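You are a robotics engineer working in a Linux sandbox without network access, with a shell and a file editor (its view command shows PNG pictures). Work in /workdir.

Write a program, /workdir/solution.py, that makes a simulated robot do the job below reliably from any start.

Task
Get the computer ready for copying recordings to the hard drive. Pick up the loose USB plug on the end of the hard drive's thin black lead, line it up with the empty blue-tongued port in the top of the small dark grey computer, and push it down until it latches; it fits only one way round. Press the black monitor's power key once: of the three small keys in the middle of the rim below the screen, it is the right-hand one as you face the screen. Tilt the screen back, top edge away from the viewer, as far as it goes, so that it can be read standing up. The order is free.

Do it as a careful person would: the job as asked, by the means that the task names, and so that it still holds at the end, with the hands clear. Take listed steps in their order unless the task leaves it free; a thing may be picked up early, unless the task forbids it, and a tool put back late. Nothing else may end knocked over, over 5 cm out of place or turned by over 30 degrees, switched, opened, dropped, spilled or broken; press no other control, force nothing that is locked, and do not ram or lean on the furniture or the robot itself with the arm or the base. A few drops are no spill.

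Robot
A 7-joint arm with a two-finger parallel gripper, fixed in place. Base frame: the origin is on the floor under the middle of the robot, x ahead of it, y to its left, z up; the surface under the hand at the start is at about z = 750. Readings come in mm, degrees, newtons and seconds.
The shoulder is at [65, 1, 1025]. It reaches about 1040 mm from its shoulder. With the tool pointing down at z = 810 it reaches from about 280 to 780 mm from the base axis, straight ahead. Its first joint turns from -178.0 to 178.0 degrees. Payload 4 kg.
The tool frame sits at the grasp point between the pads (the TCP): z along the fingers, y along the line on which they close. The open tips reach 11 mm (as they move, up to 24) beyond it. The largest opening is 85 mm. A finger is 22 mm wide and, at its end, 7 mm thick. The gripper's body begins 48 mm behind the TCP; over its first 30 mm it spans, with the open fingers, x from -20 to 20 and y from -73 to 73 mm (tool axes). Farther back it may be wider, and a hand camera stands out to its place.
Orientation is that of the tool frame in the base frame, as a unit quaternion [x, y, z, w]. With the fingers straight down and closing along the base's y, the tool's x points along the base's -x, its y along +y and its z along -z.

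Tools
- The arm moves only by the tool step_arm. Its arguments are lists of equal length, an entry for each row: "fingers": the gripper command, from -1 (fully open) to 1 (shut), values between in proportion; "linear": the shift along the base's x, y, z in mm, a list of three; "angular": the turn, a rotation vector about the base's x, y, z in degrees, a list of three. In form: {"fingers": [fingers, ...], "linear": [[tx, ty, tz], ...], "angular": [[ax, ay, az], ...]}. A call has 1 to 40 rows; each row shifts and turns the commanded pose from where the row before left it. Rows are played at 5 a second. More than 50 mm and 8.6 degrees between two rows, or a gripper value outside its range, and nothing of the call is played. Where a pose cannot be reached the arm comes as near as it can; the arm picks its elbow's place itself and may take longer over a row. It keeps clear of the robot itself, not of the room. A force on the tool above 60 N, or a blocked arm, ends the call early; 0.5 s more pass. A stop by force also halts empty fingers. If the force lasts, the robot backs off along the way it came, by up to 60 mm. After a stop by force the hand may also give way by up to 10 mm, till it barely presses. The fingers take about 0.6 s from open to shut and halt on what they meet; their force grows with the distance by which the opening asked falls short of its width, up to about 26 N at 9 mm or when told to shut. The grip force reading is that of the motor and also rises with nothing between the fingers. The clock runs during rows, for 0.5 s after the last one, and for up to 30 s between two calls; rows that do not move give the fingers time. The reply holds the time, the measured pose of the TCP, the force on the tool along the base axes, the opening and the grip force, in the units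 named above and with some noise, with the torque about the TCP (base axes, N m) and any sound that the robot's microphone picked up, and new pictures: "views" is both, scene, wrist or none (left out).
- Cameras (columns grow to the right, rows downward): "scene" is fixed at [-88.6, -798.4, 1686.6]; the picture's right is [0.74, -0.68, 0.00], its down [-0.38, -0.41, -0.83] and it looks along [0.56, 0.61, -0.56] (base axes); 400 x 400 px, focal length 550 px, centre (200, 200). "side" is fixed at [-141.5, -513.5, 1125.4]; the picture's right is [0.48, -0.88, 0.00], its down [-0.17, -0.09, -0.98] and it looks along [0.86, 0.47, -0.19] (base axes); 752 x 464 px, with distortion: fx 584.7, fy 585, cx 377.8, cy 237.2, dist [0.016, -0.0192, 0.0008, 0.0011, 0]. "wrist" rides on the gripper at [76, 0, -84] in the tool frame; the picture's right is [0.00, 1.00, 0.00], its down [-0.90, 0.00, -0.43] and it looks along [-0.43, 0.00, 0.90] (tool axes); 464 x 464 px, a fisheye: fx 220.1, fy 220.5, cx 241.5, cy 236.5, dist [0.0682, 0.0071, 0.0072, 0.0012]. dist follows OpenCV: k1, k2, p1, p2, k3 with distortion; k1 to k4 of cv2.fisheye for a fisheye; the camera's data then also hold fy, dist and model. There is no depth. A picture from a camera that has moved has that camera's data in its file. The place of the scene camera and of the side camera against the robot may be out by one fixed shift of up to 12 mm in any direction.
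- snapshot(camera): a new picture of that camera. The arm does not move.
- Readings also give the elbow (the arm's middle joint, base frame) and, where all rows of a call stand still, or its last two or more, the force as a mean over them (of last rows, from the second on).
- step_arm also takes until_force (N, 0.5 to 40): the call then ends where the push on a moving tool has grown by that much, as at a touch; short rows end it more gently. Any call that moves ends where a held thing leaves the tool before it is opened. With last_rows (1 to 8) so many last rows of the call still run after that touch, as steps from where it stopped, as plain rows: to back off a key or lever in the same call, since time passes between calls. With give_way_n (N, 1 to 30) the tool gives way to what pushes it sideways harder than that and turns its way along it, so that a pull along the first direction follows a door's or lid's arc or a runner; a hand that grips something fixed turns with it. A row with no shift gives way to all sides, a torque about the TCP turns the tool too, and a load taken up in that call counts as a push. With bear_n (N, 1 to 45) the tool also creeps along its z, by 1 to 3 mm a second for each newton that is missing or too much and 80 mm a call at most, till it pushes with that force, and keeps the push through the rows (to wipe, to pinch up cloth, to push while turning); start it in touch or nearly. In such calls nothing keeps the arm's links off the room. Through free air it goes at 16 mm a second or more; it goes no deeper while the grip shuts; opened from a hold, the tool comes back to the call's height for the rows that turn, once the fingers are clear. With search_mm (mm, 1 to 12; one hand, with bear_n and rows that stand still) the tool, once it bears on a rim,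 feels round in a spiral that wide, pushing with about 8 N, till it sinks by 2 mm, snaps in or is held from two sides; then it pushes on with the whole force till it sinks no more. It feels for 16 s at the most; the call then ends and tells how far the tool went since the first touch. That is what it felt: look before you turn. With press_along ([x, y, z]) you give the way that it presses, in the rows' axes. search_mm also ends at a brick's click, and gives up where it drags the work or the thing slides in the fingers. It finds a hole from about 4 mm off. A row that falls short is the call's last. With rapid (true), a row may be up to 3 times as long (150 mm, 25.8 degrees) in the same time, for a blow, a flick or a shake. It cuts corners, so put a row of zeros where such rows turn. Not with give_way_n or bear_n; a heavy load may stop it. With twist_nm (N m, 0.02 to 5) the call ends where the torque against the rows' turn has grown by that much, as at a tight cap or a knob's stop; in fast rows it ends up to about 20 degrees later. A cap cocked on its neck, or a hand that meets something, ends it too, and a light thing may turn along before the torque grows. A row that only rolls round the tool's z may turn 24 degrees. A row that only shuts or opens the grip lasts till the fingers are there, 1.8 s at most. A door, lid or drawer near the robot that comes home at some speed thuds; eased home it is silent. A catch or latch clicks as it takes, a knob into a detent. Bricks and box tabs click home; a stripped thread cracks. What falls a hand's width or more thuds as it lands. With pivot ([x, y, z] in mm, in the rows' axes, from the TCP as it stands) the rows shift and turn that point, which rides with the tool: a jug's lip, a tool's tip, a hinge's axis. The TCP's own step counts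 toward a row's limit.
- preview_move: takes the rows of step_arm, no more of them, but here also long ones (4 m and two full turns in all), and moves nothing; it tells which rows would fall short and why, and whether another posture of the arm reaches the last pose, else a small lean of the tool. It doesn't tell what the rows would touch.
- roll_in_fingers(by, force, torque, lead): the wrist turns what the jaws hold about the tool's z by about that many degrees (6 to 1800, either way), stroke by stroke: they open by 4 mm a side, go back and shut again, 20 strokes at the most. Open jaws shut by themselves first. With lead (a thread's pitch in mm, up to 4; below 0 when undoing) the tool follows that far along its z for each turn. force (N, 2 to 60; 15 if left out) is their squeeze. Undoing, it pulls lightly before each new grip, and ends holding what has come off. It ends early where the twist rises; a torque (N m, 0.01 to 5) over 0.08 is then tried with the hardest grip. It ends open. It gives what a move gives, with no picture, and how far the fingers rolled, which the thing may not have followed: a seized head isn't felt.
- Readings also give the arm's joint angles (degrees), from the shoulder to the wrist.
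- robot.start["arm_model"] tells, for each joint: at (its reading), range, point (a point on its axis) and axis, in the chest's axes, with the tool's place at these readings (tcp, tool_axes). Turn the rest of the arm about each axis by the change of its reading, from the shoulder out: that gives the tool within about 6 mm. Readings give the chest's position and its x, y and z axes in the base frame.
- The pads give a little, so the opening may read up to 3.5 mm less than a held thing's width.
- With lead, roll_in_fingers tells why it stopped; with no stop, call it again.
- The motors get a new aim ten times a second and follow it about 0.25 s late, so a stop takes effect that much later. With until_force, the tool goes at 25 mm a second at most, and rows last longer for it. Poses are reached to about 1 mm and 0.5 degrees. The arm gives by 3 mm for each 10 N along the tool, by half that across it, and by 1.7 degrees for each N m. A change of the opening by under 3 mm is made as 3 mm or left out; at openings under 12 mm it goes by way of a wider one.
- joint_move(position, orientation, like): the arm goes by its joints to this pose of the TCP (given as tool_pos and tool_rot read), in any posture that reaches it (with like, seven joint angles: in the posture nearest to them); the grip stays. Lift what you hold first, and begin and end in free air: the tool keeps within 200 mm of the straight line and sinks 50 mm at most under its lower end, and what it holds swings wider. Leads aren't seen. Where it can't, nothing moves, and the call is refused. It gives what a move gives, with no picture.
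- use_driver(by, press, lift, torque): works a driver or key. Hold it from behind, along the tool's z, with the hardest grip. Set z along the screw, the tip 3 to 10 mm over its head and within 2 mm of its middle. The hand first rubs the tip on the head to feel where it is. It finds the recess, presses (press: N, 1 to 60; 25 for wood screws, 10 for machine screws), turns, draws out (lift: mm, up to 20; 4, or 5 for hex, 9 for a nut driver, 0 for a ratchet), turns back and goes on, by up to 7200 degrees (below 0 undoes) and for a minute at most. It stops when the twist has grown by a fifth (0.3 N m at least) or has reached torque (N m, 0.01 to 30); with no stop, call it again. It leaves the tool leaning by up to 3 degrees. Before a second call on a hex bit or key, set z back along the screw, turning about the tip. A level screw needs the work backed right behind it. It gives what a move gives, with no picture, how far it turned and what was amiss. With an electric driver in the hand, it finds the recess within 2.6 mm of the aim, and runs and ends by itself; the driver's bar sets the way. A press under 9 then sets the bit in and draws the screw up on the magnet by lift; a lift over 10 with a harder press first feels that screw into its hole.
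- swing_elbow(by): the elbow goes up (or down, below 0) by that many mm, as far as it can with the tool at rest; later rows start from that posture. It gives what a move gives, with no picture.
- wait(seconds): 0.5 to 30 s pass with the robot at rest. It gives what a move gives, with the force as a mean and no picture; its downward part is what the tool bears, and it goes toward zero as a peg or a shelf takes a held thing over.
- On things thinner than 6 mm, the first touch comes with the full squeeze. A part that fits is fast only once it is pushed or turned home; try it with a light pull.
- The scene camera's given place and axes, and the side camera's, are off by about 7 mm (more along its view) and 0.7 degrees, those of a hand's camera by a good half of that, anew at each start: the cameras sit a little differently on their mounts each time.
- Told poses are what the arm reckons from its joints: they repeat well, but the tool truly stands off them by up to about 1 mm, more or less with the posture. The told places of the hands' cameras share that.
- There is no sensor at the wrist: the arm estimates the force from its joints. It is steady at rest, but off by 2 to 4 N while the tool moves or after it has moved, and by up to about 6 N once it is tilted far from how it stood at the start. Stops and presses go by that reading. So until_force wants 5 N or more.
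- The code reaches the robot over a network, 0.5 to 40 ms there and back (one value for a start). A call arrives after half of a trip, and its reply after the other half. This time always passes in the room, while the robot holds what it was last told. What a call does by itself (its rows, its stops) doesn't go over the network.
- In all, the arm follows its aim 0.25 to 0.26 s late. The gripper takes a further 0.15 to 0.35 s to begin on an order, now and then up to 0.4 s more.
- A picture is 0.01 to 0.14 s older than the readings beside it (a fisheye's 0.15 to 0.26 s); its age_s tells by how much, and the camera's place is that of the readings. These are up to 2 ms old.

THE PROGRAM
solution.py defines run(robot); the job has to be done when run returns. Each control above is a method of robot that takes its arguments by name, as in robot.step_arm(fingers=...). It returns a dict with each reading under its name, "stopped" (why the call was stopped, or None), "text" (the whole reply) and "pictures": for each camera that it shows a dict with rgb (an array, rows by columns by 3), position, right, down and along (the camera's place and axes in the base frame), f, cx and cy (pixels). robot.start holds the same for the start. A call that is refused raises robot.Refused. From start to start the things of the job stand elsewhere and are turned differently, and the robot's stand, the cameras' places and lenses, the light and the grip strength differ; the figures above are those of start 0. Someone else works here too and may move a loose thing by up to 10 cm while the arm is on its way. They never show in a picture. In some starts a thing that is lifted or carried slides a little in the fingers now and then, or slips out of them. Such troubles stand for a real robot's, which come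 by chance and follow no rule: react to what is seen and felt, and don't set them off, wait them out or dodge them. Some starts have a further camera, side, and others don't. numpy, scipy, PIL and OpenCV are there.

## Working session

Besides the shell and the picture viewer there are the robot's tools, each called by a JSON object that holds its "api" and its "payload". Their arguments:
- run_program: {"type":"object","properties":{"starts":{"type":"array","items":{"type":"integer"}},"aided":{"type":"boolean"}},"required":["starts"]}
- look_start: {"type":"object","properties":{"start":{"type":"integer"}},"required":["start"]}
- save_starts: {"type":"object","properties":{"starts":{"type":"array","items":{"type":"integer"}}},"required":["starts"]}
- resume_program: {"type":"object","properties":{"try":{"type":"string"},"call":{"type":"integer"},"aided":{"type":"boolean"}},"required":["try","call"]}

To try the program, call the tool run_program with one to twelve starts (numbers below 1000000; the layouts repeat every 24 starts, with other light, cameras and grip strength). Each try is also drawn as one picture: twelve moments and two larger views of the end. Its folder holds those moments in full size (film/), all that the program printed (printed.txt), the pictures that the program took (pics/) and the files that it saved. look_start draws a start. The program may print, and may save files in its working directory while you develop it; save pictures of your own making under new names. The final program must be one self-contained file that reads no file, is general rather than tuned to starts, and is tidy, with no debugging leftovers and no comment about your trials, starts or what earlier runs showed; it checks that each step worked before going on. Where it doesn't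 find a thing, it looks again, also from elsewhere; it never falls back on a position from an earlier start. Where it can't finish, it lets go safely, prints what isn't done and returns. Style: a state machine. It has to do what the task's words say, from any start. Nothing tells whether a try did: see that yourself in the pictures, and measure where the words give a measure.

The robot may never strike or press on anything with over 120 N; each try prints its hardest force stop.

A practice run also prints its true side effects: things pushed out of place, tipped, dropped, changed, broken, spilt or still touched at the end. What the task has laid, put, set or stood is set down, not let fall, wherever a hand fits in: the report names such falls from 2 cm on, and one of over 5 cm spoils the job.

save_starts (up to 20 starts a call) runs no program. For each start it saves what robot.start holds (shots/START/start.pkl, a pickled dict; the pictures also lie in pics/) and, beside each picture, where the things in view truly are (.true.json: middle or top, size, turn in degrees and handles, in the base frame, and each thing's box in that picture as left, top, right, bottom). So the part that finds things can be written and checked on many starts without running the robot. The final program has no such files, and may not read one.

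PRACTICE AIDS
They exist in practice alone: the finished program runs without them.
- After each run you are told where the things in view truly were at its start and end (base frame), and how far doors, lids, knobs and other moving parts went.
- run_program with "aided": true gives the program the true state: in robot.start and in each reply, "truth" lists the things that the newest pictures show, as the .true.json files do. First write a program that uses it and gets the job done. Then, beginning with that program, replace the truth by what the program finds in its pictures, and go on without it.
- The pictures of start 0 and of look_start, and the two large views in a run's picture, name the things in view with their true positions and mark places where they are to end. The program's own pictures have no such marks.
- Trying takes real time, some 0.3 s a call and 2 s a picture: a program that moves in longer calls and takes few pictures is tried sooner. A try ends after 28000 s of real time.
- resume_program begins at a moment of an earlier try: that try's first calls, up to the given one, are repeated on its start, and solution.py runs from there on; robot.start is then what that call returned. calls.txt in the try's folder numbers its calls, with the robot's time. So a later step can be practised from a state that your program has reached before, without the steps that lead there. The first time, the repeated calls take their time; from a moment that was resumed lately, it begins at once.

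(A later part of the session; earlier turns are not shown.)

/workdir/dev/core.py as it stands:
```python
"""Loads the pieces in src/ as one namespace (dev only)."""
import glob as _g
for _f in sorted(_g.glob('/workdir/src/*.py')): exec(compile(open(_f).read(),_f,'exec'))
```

```bash
cd /workdir && cat src/60_job.py
```

```text
# ---------------------------------------------------------------- the job

FINGERTIP = 24.5            # how far the shut fingers reach beyond the TCP
HIGH = DESK + 490           # a height of the TCP that clears everything on the desk
PRESS_DOWN = {"press_along": [0, 0, -1]}


class Job:
    """A state machine: each state is a method that does one step, checks it and returns the next state."""

    def __init__(self, robot):
        self.robot, self.arm = robot, Arm(robot)
        self.parts = {"the plug is not latched in its port": [self.find_port, 8],
                      "the power key is not pressed": [self.find_key, 3],
                      "the screen is not tilted back": [self.push_screen, 3]}
        self.part, self.surveys = None, 0
        self.screen = self.facing = self.face = self.lamp_was_lit = None
        self.computer = self.port = self.port_yaw = self.spot = None
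        self.plug = self.plug_yaw = self.hint = None
        self.trail = []

    def run(self):
        state = self.next_part
        while state:
            try:
                state = state()
            except (Trouble, self.robot.Refused) as trouble:
                print(f"{state.__name__}: {trouble}")
                state = self.recover
        for undone in self.parts:
            print("Not done:", undone)

    def next_part(self):
        self.part = next((part for part, (_, tries) in self.parts.items() if tries > 0), None)
        if self.part is None:
            return self.withdraw
        return self.survey if self.screen is None else self.parts[self.part][0]

    def finish_part(self):
        del self.parts[self.part]
        return self.next_part

    def recover(self):
        """Lays down what the hand still holds, gets clear, and counts a failed try."""
        arm = self.arm
        with contextlib.suppress(Trouble, self.robot.Refused):
            if self.trail and self.holds_plug():
                for position, axes in self.trail[:0:-1]:
                    arm.go(position, axes, 20)
                self.lower_plug(*self.trail[0])
        with contextlib.suppress(Trouble, self.robot.Refused):
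            if self.trail:
                self.plug, self.hint = None, arm.position
            arm.grip(max(30, arm.opening))
            self.back_off()
        self.trail = []
        self.parts[self.part][1] -= 1
        return self.next_part

    def withdraw(self):
        with contextlib.suppress(Trouble, self.robot.Refused):
            az = azimuth(self.arm.position)
            self.arm.travel(400 * heading(az) + HIGH * UP, leaning(az, 10))

    def back_off(self):
        arm = self.arm
        if arm.position[2] < HIGH - 60:
            arm.go(arm.position - 55 * arm.axes[:, 2], step=12)
            arm.go(arm.position + 40 * UP)
        arm.grip(85)

    # ------------------------------------------------------------ looking round

    def look_from(self, camera, point):
        az = azimuth(point)
        sight = point - camera
        axes = leaning(az, np.clip(20 + np.degrees(np.arctan2(sight @ heading(az), -sight[2])), 0, 70))
        self.arm.travel(camera - axes @ MOUNT, axes)
        return self.arm.look()

    def look_over_desk(self, azimuths, radius=540):
        views = []
        for az in azimuths:
            self.arm.travel(radius * heading(az) + HIGH * UP, leaning(az, 50))
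            views.append(self.arm.look())
        return views

    def survey(self):
        """Looks over the desk from high up, calibrates the camera and finds the monitor and the computer."""
        arm, scene = self.arm, self.robot.start["pictures"]["scene"]
        if arm.position[2] > MONITOR_TOP:
            arm.move(level(arm.position) + HIGH * UP)
        sight = np.array(scene["along"])
        ahead = azimuth(scene["position"] + sight * (DESK + 100 - scene["position"][2]) / sight[2])
        spread = min(45 + 15 * self.surveys, 90)
        self.surveys += 1
        views = self.look_over_desk(ahead + np.arange(spread, -spread - 1, -30))
        arm.mount = mounting(np.median([mount_error(view.picture) for view in views], 0))
        views = [View(view.picture, view.tcp, view.tool, arm.mount) for view in views]
        middle, reach = 600 * heading(ahead), 400 + 5 * spread
        score, place, yaw = find_top(views, middle + COMPUTER_TOP * UP, reach, COMPUTER_SIZE, np.arange(0, 180, 3))
        if score > 0.38:
            self.note_computer(place, yaw)
        self.find_monitor(views, middle, reach, np.arange(0, 180, 1.5))
        return self.next_part

    def note_computer(self, place, yaw):
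        self.computer, self.port_yaw = place, yaw
        self.arm.planner.obstacles["computer"] = Box(place - 65 * UP, yaw, COMPUTER_SIZE + (130,))

    def find_monitor(self, views, near, reach, yaws):
        _, place, yaw = find_top(views, level(near) + MONITOR_TOP * UP, reach, MONITOR_SIZE, yaws)
        score, place, yaw = find_top(views, place, 12, MONITOR_SIZE, yaw + np.arange(-2, 2.1, 0.25), 1.5)
        if score < 0.33:
            self.screen = None
            raise Trouble("the monitor is not in sight")
        self.facing = yaw if heading(yaw) @ place > 0 else yaw + 180
        self.screen = level(place) - (MONITOR_SIZE[0] / 2 + 1) * heading(self.facing)
        self.arm.planner.obstacles["monitor"] = Box(
            self.screen + 22 * heading(self.facing) + (DESK + 183) * UP, self.facing, (44, MONITOR_SIZE[1], 366))

    def revisit_monitor(self):
        az = azimuth(self.screen)
        views = self.look_over_desk((az + 16, az - 14))
        self.find_monitor(views, self.screen, 130, self.facing + np.arange(-30, 30, 1.5))

    # ------------------------------------------------------------ the port

    def overview(self):
        """A pose that has the computer's top in sight."""
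        out = unit(level(self.computer))
        return self.computer + 150 * UP - 140 * out, leaning(azimuth(out), 48)

    def fit_port(self, view, yaws, reach):
        guesses = [find_port(view, self.computer + turn(UP, yaw) @ PORT_FROM_MIDDLE, yaw + np.arange(-4, 4.1, 1), reach)
                   for yaw in yaws]
        return max(guesses, key=lambda found: found[0])

    def find_port(self):
        """Finds the port, and the side from which the hand can bring the plug the right way round."""
        arm = self.arm
        if self.computer is None:
            self.screen = None
            raise Trouble("the computer is not in sight")
        arm.travel(*self.overview())
        score, port, yaw = self.fit_port(arm.look(), (self.port_yaw, self.port_yaw + 180), 50)
        if score < 0.65:
            self.computer = None
            raise Trouble("the computer's top is not where it was seen")
        self.note_computer(port - turn(UP, yaw) @ PORT_FROM_MIDDLE, yaw)
        self.by_width = heading(yaw + 90) @ port > heading(yaw + 180) @ port
        self.inward = heading(yaw + (90 if self.by_width else 180))
        self.port_axes = leaning(azimuth(self.inward), 90 if self.by_width else EDGE_LEAN)
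        close = port + 55 * UP - 22 * self.inward
        arm.go(close + 30 * UP - 50 * self.inward, self.port_axes)
        arm.go(close)
        score, self.port, _ = find_port(arm.look(), port, [yaw], 8, PORT_MARKS, 0.25)
        arm.go(close + 30 * UP - 50 * self.inward)
        arm.go(*self.overview())
        if score < 0.8:
            raise Trouble("the port does not show from close by")
        return self.seek_plug

    # ------------------------------------------------------------ the plug on the desk

    def seek_plug(self):
        """Looks down on one stretch of the desk after the other, the likeliest first."""
        left, right = sorted((azimuth(self.screen), azimuth(self.computer)), reverse=True)
        places = [radius * heading(az) + DESK * UP for radius in (480, 720)
                  for az in np.arange(right - 25, left + 40, 10000 / radius)] + [self.computer]
        hint = 480 * heading((left + right) / 2) if self.hint is None else self.hint
        ruled_out = []
        for place in sorted(places, key=lambda p: np.linalg.norm(level(p - hint))):
            try:
                view = self.look_from(place + 270 * UP - 0.35 * level(place) + 170 * unit(level(place)), place)
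            except Trouble:
                continue
            for _ in range(3):
                score, middle, yaw = find_plug(view, place, 100 if place is self.computer else 190, ruled_out)
                if score < 1.2:
                    break
                if self.has_label(middle, yaw):
                    self.plug, self.plug_yaw = middle, yaw
                    return self.choose_spot
                ruled_out.append(middle)
        raise Trouble("the plug is not in sight")

    def has_label(self, middle, yaw):
        """Whether the orange label shows on the left of what looks like the plug."""
        for up, along in itertools.product((250, 330), (0, 90, -90)):
            with contextlib.suppress(Trouble):
                view = self.look_from(middle + up * UP + 0.55 * up * heading(yaw + 90) + along * heading(yaw), middle)
                return label_shows(view, middle, yaw) > 0.1
        return False

    def sight_plug(self):
        """Finds the plug again from close by; tells whether it lies as it was thought to."""
        score, middle, yaw = find_plug(self.arm.look(), self.plug, 45)
        if score < 1.35:
            self.plug, self.hint = None, self.plug
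            raise Trouble("the plug is not where it was seen")
        unchanged = np.linalg.norm(middle - self.plug) < 12 and abs(wrap(yaw - self.plug_yaw)) < 15
        self.plug, self.plug_yaw = middle, yaw
        return unchanged

    def choose_spot(self):
        """Picks a bare piece of desk, well away from the monitor, where the hand has room to take the plug."""
        if self.spot is None:
            self.side = np.sign(wrap(azimuth(self.computer) - azimuth(self.screen)))
            places = np.array([radius * heading(azimuth(self.screen) + self.side * az) + DESK * UP
                               for radius in (440, 480, 520) for az in range(30, 64, 3)])
            gaps = self.arm.planner.obstacles["monitor"].distance(places)
            middle = places[np.abs(gaps - 300).argmin()]
            view = self.look_from(middle + 330 * UP, middle)
            self.spot = places[(clutter(view, places, 80) + np.abs(gaps - 300) / 2000).argmin()]
        return self.view_plug if np.linalg.norm(self.plug - self.spot) < 70 else self.shift_plug

    def holds_plug(self):
        return self.arm.fingers > 0.9 and 5 < self.arm.opening < 19

    def shifting_grasp(self):
        """A grasp of the plug from above that the arm can get to."""
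        arm, ahead = self.arm, heading(self.plug_yaw)
        for roll, lean, way in itertools.product((0, 25, -25), (28, 0, 50), (-1, 1)):
            axes = turn(ahead, roll) @ leaning(azimuth(way * ahead), lean)
            lowest = 1.2 + 11 * abs(axes[2, 0]) + 11 * abs(axes[2, 1])
            position = self.plug + way * lean / 5 * ahead + lowest * UP - FINGERTIP * axes[:, 2]
            if arm.planner.postures(position - 50 * axes[:, 2], axes, arm.joints):
                return position, axes
        raise Trouble("the plug lies out of reach")

    def shift_plug(self):
        """Takes the plug from where it lies and lays it on the bare spot."""
        arm = self.arm
        for _ in range(3):
            position, axes = self.shifting_grasp()
            arm.travel(position - 50 * axes[:, 2], axes)
            if self.sight_plug():
                break
        position, axes = self.shifting_grasp()
        arm.grip(30)
        arm.go(position - 22 * axes[:, 2], axes, 10)
        arm.move(position, axes, 4, until_force=8)
        arm.grip(0)
        self.trail = [(arm.position, axes)]
        if not self.holds_plug():
            raise Trouble("the fingers missed the plug")
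        height = arm.position[2] - self.plug[2]
        self.carry(arm.position + 60 * UP, axes, 10)
        yaw = azimuth(self.spot) + self.side * 110
        hand = azimuth(axes[:, 0])
        before = wrap(hand - azimuth(self.plug))
        after = wrap(hand + yaw - self.plug_yaw - azimuth(self.spot))
        swing = after - before + wrap(azimuth(self.spot) - azimuth(self.plug))
        start, end = arm.position, level(self.spot) + arm.position[2] * UP
        for share in (0.5, 1):
            self.carry(start + share * (end - start), turn(UP, share * swing) @ axes, 25)
        self.lower_plug(self.spot + height * UP, turn(UP, swing) @ axes)
        arm.grip(30)
        self.back_off()
        self.trail, self.plug = [], self.spot
        self.sight_plug()
        return self.view_plug

    def carry(self, position, axes, step):
        self.arm.go(position, axes, step)
        self.trail.append((position, axes))
        if not self.holds_plug():
            raise Trouble("the plug has slipped out")

    def lower_plug(self, position, axes):
        self.arm.go(position + 16 * UP, axes, 15)
        self.arm.move(position + 0.5 * UP, axes, 3, until_force=6)

    def view_plug(self):
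        """Measures the plug's place from straight above."""
        for _ in range(3):
            ahead = heading(self.plug_yaw)
            self.arm.travel(self.plug + 85 * UP + MOUNT[0] * ahead, frame(-UP, -ahead))
            if self.sight_plug():
                return self.grip_width if self.by_width else self.grip_faces
        raise Trouble("the plug does not lie still")

    def grip_faces(self):
        """Grips the plug by its broad faces, with the fingers slanted toward its tip."""
        arm, ahead = self.arm, heading(self.plug_yaw)
        axes = turn(heading(self.plug_yaw + 90), EDGE_LEAN - 90) @ frame(-UP, -ahead)
        position = self.plug - 12.4 * ahead + 1.2 * UP - axes @ [11, 0, FINGERTIP]
        arm.grip(35)
        arm.go(position - 30 * axes[:, 2], axes)
        arm.move(position, axes, 5, until_force=10)
        arm.grip(0)
        self.trail = [(arm.position, arm.axes)]
        if not 6.8 < arm.opening < 9.2 or arm.position[2] > position[2] + 3:
            raise Trouble("the plug does not sit square in the fingers")
        self.tip = arm.axes.T @ (self.plug + PLUG_MIDDLE * ahead + PLUG_WIDTH / 2 * UP - arm.position) * [1, 0, 1]
        return self.bring_plug

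    def grip_width(self):
        """Rolls the plug on to its label between the fingers, grips it across its width and beds it in."""
        arm, ahead, left = self.arm, heading(self.plug_yaw), heading(self.plug_yaw + 90)
        gap, upright = 16.0, frame(-UP, -ahead)
        axes = turn(ahead, 30) @ upright
        hinge = self.plug - 8 * ahead + 3.5 * left - axes @ [0, gap / 2, FINGERTIP]
        arc = [hinge + 15.8 * (np.cos(a) * left + np.sin(a) * UP) for a in np.radians(np.linspace(108, 52, 22))]
        arm.grip(gap)
        arm.go(arc[0] + 20 * UP, axes)
        arm.go(arc[0] + UP, axes, 6)
        arm.hold(5, bear_n=8, **PRESS_DOWN)
        arm.rows(np.diff(arc, axis=0), np.zeros((21, 3)), bear_n=8, **PRESS_DOWN)
        arm.grip(0)
        arm.go(level(arm.position + FINGERTIP * arm.axes[:, 2]) + (DESK + 10 + FINGERTIP) * UP, upright)
        arm.hold(8, bear_n=20, **PRESS_DOWN)
        rocking = np.outer(np.repeat([2.5, -2.5, 2.5, -2.5], [3, 6, 6, 3]), left)
        arm.rows(0 * rocking, rocking, bear_n=20, pivot=[0, 0, -22], **PRESS_DOWN)
        arm.hold(3, bear_n=10, **PRESS_DOWN)
        self.trail = [(arm.position, arm.axes)]
        if not 14.3 < arm.opening < 15.4 or arm.position[2] > DESK + FINGERTIP + 3:
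            raise Trouble("the plug does not sit square in the fingers")
        self.tip = np.array([-PLUG_MIDDLE - 8, 0, arm.position[2] - DESK - 4])
        return self.bring_plug

    # ------------------------------------------------------------ plugging in

    def bring_plug(self):
        """Carries the plug, tip down, to the port, and checks on the way that the computer has stayed."""
        arm, az = self.arm, azimuth(self.computer)
        self.carry(arm.position + 80 * UP, arm.axes, 12)
        self.carry(500 * heading(az) + (DESK + 160) * UP, leaning(az, 0), 25)
        self.carry(*self.overview(), 20)
        score, port, yaw = self.fit_port(arm.look(), [self.port_yaw], 50)
        if score < 0.4 or np.linalg.norm(port - self.port) > 8:
            raise Trouble("the computer is not where it was")
        self.carry(self.over_port(-50, 0, 50), self.port_axes, 15)
        self.carry(self.over_port(0, 0, 25), self.port_axes, 12)
        return self.feel_for_hole

    def over_port(self, inward, aside, up):
        """Where the TCP is when the plug's tip is so far from the port."""
        return self.port + self.port_frame() @ [inward, aside, up] - self.port_axes @ self.tip

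    def port_frame(self):
        return turn(UP, azimuth(self.inward))

    def tip_offset(self):
        """From the port to the plug's tip: inward, aside and up."""
        return (self.arm.position + self.arm.axes @ self.tip - self.port) @ self.port_frame()

    def nudge(self, shift, count, **options):
        """Shifts the commanded pose (inward, aside, up), whatever the hand presses on."""
        self.arm.rows([self.port_frame() @ shift / count] * count, np.zeros((count, 3)), **options)
        if not self.holds_plug():
            raise Trouble("the plug has slipped out")

    def feel_for_hole(self):
        """Draws the plug's tip lightly over the port, line by line, until it drops in."""
        for start, aside in SWEEPS:
            if self.sweep(start, aside):
                return self.push_home
            self.nudge([0, 0, 8], 3)
        raise Trouble("the plug does not find the port")

    def sweep(self, start, aside):
        arm, way = self.arm, -np.sign(start)
        arm.go(self.over_port(start, aside, 7), self.port_axes, 6)
        self.nudge([0, 0, -14], 20, until_force=5)
        if not arm.reply["stopped"]:
            return True
        self.nudge([0, 0, -PRELOAD], 2)
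        first, drawn = self.tip_offset(), 0.0
        while True:
            now = self.tip_offset()
            gone = way * (now[0] - first[0])
            note("sweep", now, drawn - gone)
            if now[2] < first[2] - 1.5 or drawn - gone > 7:
                self.nudge([-way * (drawn - gone), 0, 0], 3)
                return True
            if gone > 2 * abs(start):
                return False
            self.nudge([2.4 * way, np.clip(0.6 * (aside - now[1]), -0.6, 0.6), 0], 4)
            drawn += 2.4

    def push_home(self):
        arm = self.arm
        arm.heard = ""
        for _ in range(3):
            arm.hold(10, bear_n=20, **PRESS_DOWN)
            note("push", self.tip_offset(), arm.heard)
            if "snap" in arm.heard:
                return self.let_go
        raise Trouble("the plug does not latch")

    def let_go(self):
        self.arm.hold(3, bear_n=2, **PRESS_DOWN)
        self.arm.grip(35)
        self.trail = []
        self.back_off()
        self.arm.go(*self.overview())
        self.arm.look()
        return self.finish_part

    # ------------------------------------------------------------ the monitor

    def facing_pose(self, point):
        """Tool axes that put the shut fingers' upper edge on a point of the screen, and that edge."""
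        arm, options = self.arm, []
        for off in (0, -20, 20, -40, 40):
            axes, edge = leaning(self.facing + off, 60), np.array([11, 4 * np.sign(off), FINGERTIP])
            postures = arm.planner.postures(point - 90 * heading(self.facing + off) + 40 * UP - axes @ edge,
                                            axes, arm.joints)
            if postures:
                options.append((min(arm.planner.slack(postures[0]), 15), -abs(off), off, axes, axes @ edge))
        if not options:
            raise Trouble("the monitor is out of reach")
        return max(options, key=lambda option: option[:3])[3:]

    def find_key(self):
        self.revisit_monitor()
        arm, into = self.arm, heading(self.facing)
        self.face = self.screen
        self.key = self.screen - 3 * into + 3 * heading(self.facing - 90) + KEY_HEIGHT * UP
        axes, self.edge = self.facing_pose(self.key)
        self.key_view = self.key - 70 * unit(level(axes[:, 2])) + 30 * UP - self.edge
        arm.travel(self.key_view - 50 * axes[:, 2] + 50 * UP, axes)
        arm.go(self.key_view, axes)
        lamp = find_lamp(arm.look(), self.key, self.facing, 30)
        if self.lamp_was_lit is None:
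            self.lamp_was_lit = lamp is not None
        if self.lamp_was_lit != (lamp is not None):
            self.back_off()
            return self.finish_part
        if lamp is not None:
            self.key = level(lamp) - 1.2 * into + 1.1 * heading(self.facing - 90) + KEY_HEIGHT * UP
            self.face = (self.screen + 2 * (level(lamp) + 1.8 * into)) / 3
        return self.press_key

    def press_key(self):
        """Presses and lets go in one stroke; a deeper stroke follows only where nothing has happened."""
        arm, into = self.arm, heading(self.facing)
        for depth in (6, 9, 12):
            arm.grip(0)
            arm.go(self.key - 10 * into + 1.5 * heading(self.facing - 90) + 0.5 * UP - self.edge, step=15)
            arm.heard, step = "", (10 + depth) / 12 * into
            arm.rows([step] * 12 + [0 * step] + [-3 * step] * 4, np.zeros((17, 3)))
            arm.go(self.key_view, step=15)
            arm.grip(85)
            lit = find_lamp(arm.look(), self.key, self.facing, 30) is not None
            if lit != self.lamp_was_lit or "click" in arm.heard:
                self.back_off()
                return self.finish_part
        raise Trouble("the key does not give")

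    def push_screen(self):
        """Pushes the top of the rim back until the hinge is at its stop, and no harder."""
        if self.face is None:
            self.revisit_monitor()
            self.face = self.screen
        arm, into = self.arm, heading(self.facing)
        rim = self.face + (MONITOR_TOP - 11) * UP
        axes, edge = self.facing_pose(rim)
        arm.travel(rim - 90 * into + 40 * UP - edge, axes)
        arm.grip(0)
        arm.go(rim - 12 * into - edge, axes, 20)
        forces, gone = [], 0.0
        while gone < TILT_TRAVEL + 5 and len(forces) < 30:
            step = (2.0 if gone < TILT_TRAVEL - 18 else 0.8) * into
            if arm.rows([step] * 3 + [0 * step] * 2, np.zeros((5, 3))):
                break
            gone = (arm.position + edge - rim) @ into
            forces.append(-np.dot(arm.reply["contact_force"], into))
            note("tilt", gone, forces[-1], arm.position[2] + edge[2])
            if gone > TILT_TRAVEL - 5 and forces[-1] > np.median(forces[3:]) + 2.5:
                break
        arm.rows([-1.5 * into] * 14, np.zeros((14, 3)))
        self.back_off()
        return self.check_screen

    def check_screen(self):
        self.revisit_monitor()
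        note("tilted", (self.screen - self.face) @ heading(self.facing))
        if (self.screen - self.face) @ heading(self.facing) < TILT_TRAVEL - 4:
            raise Trouble("the screen is not all the way back")
        return self.finish_part


EDGE_LEAN = 68
TILT_TRAVEL = 51.5
PRELOAD = 1.5
SWEEPS = [(5, 0), (-5, 0.9), (5, -0.9), (-12, 0), (12, 0.9), (-12, -0.9), (8, 1.8), (-8, -1.8)]


def note(*_):
    pass


def run(robot):
    Job(robot).run()
```

```bash
cd /workdir && cat src/25_plan.py src/30_tops.py src/40_plug.py
```

```text
# ---------------------------------------------------------------- postures and clearance

# Balls (tool frame, radius) that cover the wrist, the gripper and the camera.
HAND_BALLS = np.array([[0, 0, -250, 50], [0, 0, -190, 48], [0, 0, -135, 46], [0, 0, -90, 42],
                       [60, 28, -160, 30], [60, -28, -160, 30], [80, 0, -90, 24], [-46, 0, -128, 26],
                       [0, 54, -48, 26], [0, -54, -48, 26], [0, 46, -4, 18], [0, -46, -4, 18],
                       [0, 0, 10, 16]], float)


class Box:
    """An upright obstacle."""

    def __init__(self, centre, yaw, size):
        self.centre, self.half = np.asarray(centre, float), np.asarray(size) / 2
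        self.axes = turn(UP, yaw)

    def distance(self, points):
        beyond = np.abs((points - self.centre) @ self.axes) - self.half
        return np.linalg.norm(np.maximum(beyond, 0), axis=-1)


class Planner:
    """Finds postures of the arm, and ways between them, that keep clear of the known obstacles."""

    def __init__(self, start):
        model, chest = start["arm_model"], np.array(start["chest position"])
        self.zero, self.limits = np.array(model["at"]), np.array(model["range"])
        self.pivots = np.array(model["point"]) + chest
        self.hinges = np.array([unit(a) for a in model["axis"]])
        self.tcp, self.tool = np.array(model["tcp"]) + chest, np.array(model["tool_axes"]).T
        self.obstacles = {}

    def forward(self, joints):
        """The TCP, the tool's axes, and a point on and the direction of each joint's axis."""
        turns = Rotation.from_rotvec(self.hinges * np.radians(joints - self.zero)[:, None]).as_matrix()
        spin, shift, pivots, hinges = np.eye(3), np.zeros(3), [], []
        for pivot, hinge, local in zip(self.pivots, self.hinges, turns):
            pivots.append(spin @ pivot + shift)
            hinges.append(spin @ hinge)
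            shift, spin = shift + spin @ (pivot - local @ pivot), spin @ local
        return spin @ self.tcp + shift, spin @ self.tool, np.array(pivots), np.array(hinges)

    def solve(self, position, axes, seed):
        """The posture near `seed`, with the same third joint, that reaches a pose; or None."""
        joints, free = np.array(seed, float), [0, 1, 3, 4, 5, 6]
        for _ in range(40):
            tcp, tool, pivots, hinges = self.forward(joints)
            error = np.r_[(position - tcp) / 300, cv2.Rodrigues(axes @ tool.T)[0].ravel()]
            if np.linalg.norm(error) < 2e-3:
                joints = (joints + 180) % 360 - 180
                return joints if self.slack(joints) > 0 else None
            jacobian = np.vstack([np.cross(hinges, tcp - pivots).T / 300, hinges.T])[:, free]
            change = jacobian.T @ np.linalg.solve(jacobian @ jacobian.T + 1e-3 * np.eye(6), error)
            joints[free] += np.degrees(change) * min(1, 0.5 / np.abs(change).max())
        return None

    def slack(self, joints):
        """Degrees left to the nearest joint limit; a straight elbow, or one swung far back, counts as one."""
        return min((joints - self.limits[:, 0]).min(), (self.limits[:, 1] - joints).min(),
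                   joints[3] - 12, joints[1] + 30)

    def clearance(self, joints):
        tcp, tool, pivots, _ = self.forward(joints)
        links = np.vstack([np.linspace(pivots[1], pivots[3], 7)[3:], np.linspace(pivots[3], pivots[5], 6)])
        centres = np.vstack([links, tcp + HAND_BALLS[:, :3] @ tool.T])
        radii = np.r_[np.full(len(links), 55.0), HAND_BALLS[:, 3]]
        gaps = [(box.distance(centres) - radii).min() for box in self.obstacles.values()]
        return min(gaps + [(centres[:, 2] - radii - DESK - 15).min()])

    def postures(self, position, axes, near):
        """Postures for a pose, the roomiest and nearest to `near` first."""
        found = []
        swing = azimuth(position - 310 * axes[:, 2] - self.pivots[1])
        for third, bend in itertools.product((0, -20, 20, -45, 45), (60, -40)):
            joints = self.solve(position, axes, [swing + third / 2, 35, third, 100, 0, bend, 0])
            if joints is None or any(np.abs(joints - other).max() < 3 for _, other in found):
                continue
            if self.clearance(joints) > 5:
                cost = (abs(third) + 0.1 * np.abs(joints - near).sum() + 2 * max(20 - abs(joints[5]), 0)
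                        + max(abs(joints[4]) - 80, 0)
                        + 4 * max(25 - self.slack(joints), 0) + 2 * max(40 - self.clearance(joints), 0))
                found.append((cost, joints))
        return [joints for _, joints in sorted(found, key=lambda f: f[0])]

    def is_free(self, a, b):
        count = int(np.abs(b - a).max() / 4) + 2
        steps = np.arange(count)
        needed = np.minimum(self.clearance(a) - 3 + 2 * steps, self.clearance(b) - 3 + 2 * steps[::-1])
        return all(self.clearance(joints) >= min(gap, 45) for joints, gap in zip(np.linspace(a, b, count), needed))

    def detours(self, joints):
        """Ways out of a posture: none, straight back, up, and up to high above the table."""
        tcp, tool = self.forward(joints)[:2]
        back = self.solve(tcp - 90 * tool[:, 2] + 30 * UP, tool, joints)
        raised = self.solve(tcp + 150 * UP - 60 * unit(level(tcp)), tool, joints)
        high = np.array([joints[0], -8, 0, 78, 0, 85, 0])
        ways = [[], [back], [raised], [high], [back, high], [raised, high]]
        return [way for way in ways if all(via is not None for via in way)
                and all(self.is_free(a, b) for a, b in zip([joints] + way, way))]

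    def route(self, a, b):
        """The shortest free list of postures from a to b that was found; or None."""
        if self.is_free(a, b):
            return [a, b]
        pairs = [([a] + out, into[::-1] + [b]) for out in self.detours(a) for into in self.detours(b)]
        for first, second in sorted(pairs, key=lambda p: np.abs(np.diff(p[0] + p[1], axis=0)).sum()):
            if self.is_free(first[-1], second[0]):
                return first + second
        return None


# ---------------------------------------------------------------- finding the monitor and the computer

MONITOR_TOP, MONITOR_SIZE = DESK + 365, (21.0, 446.0)
COMPUTER_TOP, COMPUTER_SIZE = DESK + 130, (161.0, 210.0)


def tones(view):
    """Log brightness, and how much redder than green, of each pixel."""
    rgb = np.log(view.rgb.astype(np.float32) + 12)
    return np.dstack([rgb.mean(2), blur(rgb[..., 0] - rgb[..., 1], 0.7)])


def edge_field(views, grid):
    """Edges that the views agree on in a level patch, as (cos, sin) of twice their normal's angle."""
    total, seen = 0, 0.7
    for view in views:
        patch = blur(view.sample(blur(tones(view), 0.8), grid), 0.7) * [1, 2]
        clear = view.sample(view.clear(), grid)
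        down, across = np.gradient(patch, axis=(0, 1))
        doubled = ((across + 1j * down) ** 2).sum(2)
        total, seen = total + clear * doubled / (np.abs(doubled) + 0.03 ** 2), seen + clear
    return np.dstack([(total / seen).real, (total / seen).imag]).astype(np.float32)


def spun(image, yaw):
    """A square patch resampled so that its columns run along `yaw`."""
    middle = (len(image) - 1) / 2
    return cv2.warpAffine(image, cv2.getRotationMatrix2D((middle, middle), float(yaw), 1), image.shape[:2])


def shifted(image, right, down):
    """At each pixel, the value that lies so far from it."""
    return cv2.warpAffine(image, np.float32([[1, 0, -right], [0, 1, -down]]), image.shape[::-1])


def find_top(views, centre, reach, size, yaws, step=3.0):
    """The clearest level rectangle of a size within `reach` of `centre`: its score, middle and yaw."""
    half = reach + np.hypot(*size) / 2
    field = edge_field(views, plane_grid(centre, half, step))
    (depth, width), best = np.array(size) / step, (-np.inf, centre, 0.0)
    for yaw in yaws:
        facing = spun(field, yaw) @ heading(2 * yaw)[:2].astype(np.float32)
        thirds = cv2.blur(facing, (1, int(width / 6) * 2 + 1))
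        ends = cv2.blur(-facing, (int(depth / 2) * 2 - 1, 1))
        sides = [shifted(thirds, s * depth / 2, k * width / 3) for s in (-1, 1) for k in (-1, 0, 1)]
        sides += [shifted(ends, 0, s * width / 2) for s in (-1, 1)]
        score = np.mean(np.log(np.maximum(sides, 0) + 0.15), 0)
        grid = plane_grid(centre, half, step, heading(yaw), heading(yaw + 90))
        score[np.linalg.norm(grid - centre, axis=2) > reach] = -np.inf
        if score.max() > best[0]:
            best = score.max(), grid.reshape(-1, 3)[score.argmax()], yaw
    return np.exp(best[0]) - 0.15, best[1], best[2]


def draw_marks(marks, step):
    """A patch of bright and dark bars, each given by its middle, size and tone; and its own middle."""
    marks = np.array(marks, float)
    low, high = (marks[:, :2] - marks[:, 2:4] / 2).min(0) - 4, (marks[:, :2] + marks[:, 2:4] / 2).max(0) + 4
    middle = (low + high) / 2
    xs, ys = (m + step * np.arange(-n, n + 1) for m, n in zip(middle, ((high - low) / 2 / step).astype(int)))
    patch = sum(tone * np.outer(np.clip((height / 2 - np.abs(ys - y)) / step + 0.5, 0, 1),
                                np.clip((width / 2 - np.abs(xs - x)) / step + 0.5, 0, 1))
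                for x, y, width, height, tone in marks)
    return patch.astype(np.float32), middle


def find_marks(view, marks, origin, ex, ey, reach, step):
    """Where a pattern of marks lies in a plane: the match (up to 1) and the pattern's origin."""
    pattern, middle = draw_marks(marks, step)
    rows, columns = np.array(pattern.shape) // 2 + int(reach / step)
    grid = (origin + (middle[0] + step * np.arange(-columns, columns + 1))[None, :, None] * ex
            + (middle[1] + step * np.arange(-rows, rows + 1))[:, None, None] * ey)
    red = view.sample(np.log(view.rgb[..., 0].astype(np.float32) + 12), grid)
    softness, broad = max(0.6 * view.pixel_size(origin) / step, 0.6), 8 / step
    patch = np.tanh((blur(red, 0.6) - blur(red, broad)) / 0.5)
    match = cv2.matchTemplate(patch, blur(pattern, softness) - blur(pattern, broad), cv2.TM_CCOEFF_NORMED)
    row, col = np.add(np.unravel_index(match[1:-1, 1:-1].argmax(), np.subtract(match.shape, 2)), 1)
    across = col + summit(match[row, col - 1:col + 2]) - int(reach / step)
    down = row + summit(match[row - 1:row + 2, col]) - int(reach / step)
    return match[row, col], origin + step * (across * ex + down * ey)


# Marks on the computer's top, from the port: x along the port, y toward the vents.
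PORT_MARKS = [(0, 0, 12.6, 5.1, -1), (0.3, -10.1, 13.6, 5.2, 0.7)]
TOP_MARKS = PORT_MARKS + [(66.3, -0.5, 13, 13, 0.5)] + [(25.3, 51.5 + 8.9 * k, 118, 3, -0.6) for k in range(12)]
PORT_FROM_MIDDLE = np.array([-25.3, -70.0, 0.0])


def find_port(view, port, yaws, reach, marks=TOP_MARKS, step=1.0):
    """The best match of the marks near `port`: its score, the port's middle and the computer's yaw."""
    return max((find_marks(view, marks, port, heading(yaw), heading(yaw + 90), reach, step) + (yaw,)
                for yaw in yaws), key=lambda found: found[0])


KEY_HEIGHT, LAMP_HEIGHT = DESK + 70, DESK + 75


def find_lamp(view, near, yaw, reach):
    """The standby lamp over the power key: a white spot in a red halo. None where none is lit."""
    grid = plane_grid(level(near) + LAMP_HEIGHT * UP, reach, 0.5, heading(yaw - 90), UP)
    red, green, _ = cv2.split(view.sample(view.rgb.astype(np.float32), grid))
    bright = blur(red, 3)
    spot = bright - np.max([shifted(bright, *step) for step in ((14, 0), (-14, 0), (0, 12))], 0)
    halo = shifted(blur(red - green, 5) - blur(red - green, 25), 0, 8)
    score = np.minimum(spot / 4, 2 * halo)[15:-15, 15:-15]
    row, col = np.add(np.unravel_index(score.argmax(), score.shape), 15)
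    if score.max() < 12:
        return None
    around = np.s_[row - 8:row + 9, col - 8:col + 9]
    weight = np.maximum(bright[around] - 0.8 * bright[around].max(), 0)
    sight = np.average(grid[around], (0, 1), np.dstack([weight] * 3)) - view.position
    return view.position + sight * (LAMP_HEIGHT - view.position[2]) / sight[2]


# ---------------------------------------------------------------- finding the plug

PLUG_MIDDLE = 22.0          # from the tip to the middle of the body
PLUG_WIDTH = 15.0           # also its height, as it lies on its narrow side


def plug_match(view, image, grid, step):
    """For each place of a patch: how clearly a plug that points along the rows shows there."""
    body, shell, margin = 4.0, 2.4, int(40 / step)
    grain = view.pixel_size(grid[len(grid) // 2, len(grid) // 2])
    patch = blur(view.sample(image, grid), max(0.5 * grain / step, 0.6))
    across, along = (g * max(grain, 1.0) / step for g in np.gradient(patch[..., :2], axis=(0, 1)))
    size = len(grid) - 2 * margin

    def mean(values, length, width, ahead, aside):
        box = cv2.blur(values, (int(length / step) // 2 * 2 + 1, int(width / step) // 2 * 2 + 1))
        shift = np.float32([[1, 0, -margin - (ahead + PLUG_MIDDLE) / step], [0, 1, -margin - aside / step]])
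        return cv2.warpAffine(box, shift, (size, size))

    def grey_edge(inward):
        return np.hypot(inward[..., 0], 3 * np.maximum(inward[..., 1], 0))

    def bright_edge(inward):
        return np.maximum(inward[..., 0], -0.3 * inward[..., 0])

    edges = [bright_edge(-mean(along, 0, 2 * shell - 1, 0, 0)),
             bright_edge(mean(along, 0, 2 * shell - 1, -12, 0)),
             grey_edge(mean(along, 0, 2 * body - 1, -33, 0))]
    for side in (-1, 1):
        edges += [grey_edge(-side * mean(across, 18, 0, -22.5, side * body)),
                  bright_edge(-side * mean(across, 9, 0, -6, side * shell)),
                  grey_edge(-side * mean(across, 9, 0, -39, side * 2.5))]
    rough = np.hypot(across[..., 0], along[..., 0])
    around = [mean(rough, 8, 20, 9, 0)] + [mean(rough, 36, 5, -18, s * (body + 11)) for s in (-1, 1)]
    metal, casing = mean(patch, 9, 3, -6, 0), [mean(patch, 8, 4, ahead, 0) for ahead in (-18, -28)]
    shine = metal[..., 0] - np.maximum(casing[0][..., 0], casing[1][..., 0])
    in_sight = np.minimum(metal[..., 2], casing[1][..., 2])
    return (np.mean(np.log(np.array(edges) + 0.01), 0) - np.log(np.mean(around, 0) + 0.02)
            + 0.5 * np.log(np.clip(shine / 0.3, 0.05, 1)) + 3 * (in_sight - 1))


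def best_plug(view, centre, reach, step, yaws, ruled_out=()):
    image, margin, best = np.dstack([tones(view), view.clear()]), int(40 / step), (-np.inf, centre, 0.0)
    for yaw in yaws:
        grid = plane_grid(centre + PLUG_WIDTH * UP, reach + margin * step, step, heading(yaw), heading(yaw + 90))
        score = plug_match(view, image, grid, step).ravel()
        places = grid[margin:-margin, margin:-margin].reshape(-1, 3) - PLUG_WIDTH * UP
        for other in ruled_out:
            score[np.linalg.norm(places - other, axis=1) < 20] = -np.inf
        if score.max() > best[0]:
            best = score.max(), places[score.argmax()], yaw
    return best


def find_plug(view, centre, reach, ruled_out=()):
    """The best match on the level of `centre`: its score, the place under its body and its heading."""
    _, middle, yaw = best_plug(view, centre, reach, 1.5 if reach > 80 else 1.0, np.arange(0, 360, 10), ruled_out)
    return best_plug(view, middle, 3, 0.5, yaw + np.arange(-10, 11, 2))


def label_shows(view, middle, yaw):
    """How much more orange the plug's left side is than its top and than the desk at both its ends."""
    orange = -np.diff(np.log(blur(view.rgb.astype(np.float32), 0.6) + 12), axis=2)
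    ahead, left = heading(yaw), heading(yaw + 90)

    def tone(point):
        return view.sample(orange, point + np.linspace(-6, 6, 7)[None, :, None] * ahead).mean((0, 1))

    def contrast(top):
        side = top + 4 * left - PLUG_WIDTH / 2 * UP
        return np.min(tone(side) - [tone(top - 2 * left), tone(side + 26 * ahead), tone(side - 24 * ahead)])

    return max(contrast(middle + PLUG_WIDTH * UP + aside * left) for aside in range(-4, 5))


def clutter(view, places, radius):
    """For each place, the share of the desk round it that shows sharp edges or is out of sight."""
    sharp = np.hypot(*np.gradient(blur(tones(view)[..., 0], 1.2))) > 0.06
    busy = np.maximum(sharp, 0.3 * (1 - view.clear())).astype(np.float32)
    return np.array([view.sample(busy, plane_grid(place, radius, 2)).mean() for place in places])
```

```bash
cd /workdir; cat dev/wrap.py dev/sol_dev.py; cat solution.py | head -80
```

```text
"""Dev wrapper: runs the job with logging."""
import sys,traceback; sys.path.insert(0,'/workdir/dev')
from har import *
import core
np.set_printoptions(precision=1,suppress=True,linewidth=200)
def fmt(x): return round(float(x),2) if isinstance(x,(float,np.floating)) else x
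def devrun(robot,prepare=None):
    spy=Spy(robot); cur=['?']; J=[None]
    core.note=lambda *a: LOG('  #',*map(fmt,a))
    look=core.Arm.look
    def look2(a):
        v=keep(look(a),cur[0],spy); t={x['name']:x for x in a.reply.get('truth',[])}.get('hard drive plug')
        if t: LOG('  # plug',t['centre'],t['foot_top_z'],'in tool',a.axes.T@(t['centre']-a.position))
        return v
    core.Arm.look=look2
    for name in 'find_plug find_port find_top label_shows find_lamp'.split():
        def w(f,name=name):
            def g(*a,**k):
                r=f(*a,**k); LOG('  #',name,*(map(fmt,r) if isinstance(r,tuple) else [fmt(r)])); return r
            return g
        setattr(core,name,w(getattr(core,name)))
    job=core.Job(spy); state=prepare(job) if prepare else job.next_part
    try:
        while state:
            cur[0]=state.__name__; LOG('==',cur[0],'call',spy.n)
            with open('states.pkl','ab') as f: pickle.dump((spy.n,cur[0],snap(job)),f)
            try: state=state()
            except (core.Trouble,robot.Refused) as e:
                LOG('!!',cur[0],e); print(cur[0],str(e)[:80]); state=job.recover
        LOG('END',list(job.parts)); print('END',list(job.parts))
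    except Exception: LOG('CRASH',traceback.format_exc()); print('CRASH')
def snap(job):
    d={k:v for k,v in vars(job).items() if k not in('robot','arm','parts')}
    d['_parts']={k:v[1] for k,v in job.parts.items()}; a=job.arm
    d['_arm']=dict(mount=a.mount,fingers=a.fingers,aim=a.aim); d['_obs']={k:vars(b) for k,b in a.planner.obstacles.items()}
    return d
def resumer(run,call):
    def prepare(job):
        with open(f'/workdir/runs/{run}/states.pkl','rb') as f:
            found=None
            while True:
                try: n,name,d=pickle.load(f)
                except EOFError: break
                if n==call: found=name,d
        name,d=found
        job.arm.planner=core.Planner(pickle.load(open(f'/workdir/shots/{int(run.split("start")[1])%24}/start.pkl','rb'))) if 'arm_model' not in job.robot.start else job.arm.planner
        for k in list(job.parts):
            if k in d['_parts']: job.parts[k][1]=d['_parts'][k]
            else: del job.parts[k]
        vars(job.arm).update(d['_arm'])
        for k,b in d['_obs'].items(): o=core.Box.__new__(core.Box); vars(o).update(b); job.arm.planner.obstacles[k]=o
        vars(job).update({k:v for k,v in d.items() if k[0]!='_'})
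        return getattr(job,name)
    return prepare
import sys; sys.path.insert(0,'/workdir/dev')
from wrap import *
def run(robot): devrun(robot)
import sys; sys.path.insert(0,'/workdir/dev')
from wrap import *
from core import *
def prep(job):
    resumer('034_start10',65)(job); a=job.arm; j=job
    def exp():
        a.aim=a.position,a.axes
        a.travel(j.over_port(-50,0,50),j.port_axes); a.go(j.over_port(0,0,20),j.port_axes,12)
        R0=j.port_axes; left=j.port_frame()[:,1]
        def F(): return (np.array(a.reply['contact_force'])@j.port_frame())
        for tilt,aside,pre,start in [(0,.5,3,2),(0,-.5,3,2),(0,1.5,3,2),(0,.5,3,-11),(10,.5,2.5,-13),(10,-.7,2.5,-13),(10,1.7,2.5,-13),(-10,.5,2.5,4),(-10,-.7,2.5,4),(-10,1.7,2.5,4)]:
            j.port_axes=turn(left,tilt)@R0; way=-np.sign(start+4)
            a.go(j.over_port(start,aside,6),j.port_axes,6); F0=F()
            j.nudge([0,0,-12],16,until_force=5); j.nudge([0,0,-pre],2); out=[j.tip_offset()]; fs=[F()-F0]
            for k in range(9):
                j.nudge([1.8*way,0,0],3); out.append(j.tip_offset()); fs.append(F()-F0)
                if 1.8*(k+1)-way*(out[-1][0]-out[0][0])>8: break
            out=np.array(out); fs=np.array(fs)
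            LOG('  # ---',tilt,aside,pre,start)
            for nm,v in ('h',out[:,0]),('s',out[:,1]),('z',out[:,2]),('Fh',fs[:,0]),('Fz',fs[:,2]): LOG('  #',nm,v)
            j.nudge([-way*max(0,1.8*(k+1)-way*(out[-1][0]-out[0][0])-2),0,0],2); j.nudge([0,0,12],4)
        a.look()
    return exp
def run(robot): devrun(robot,prep)
```

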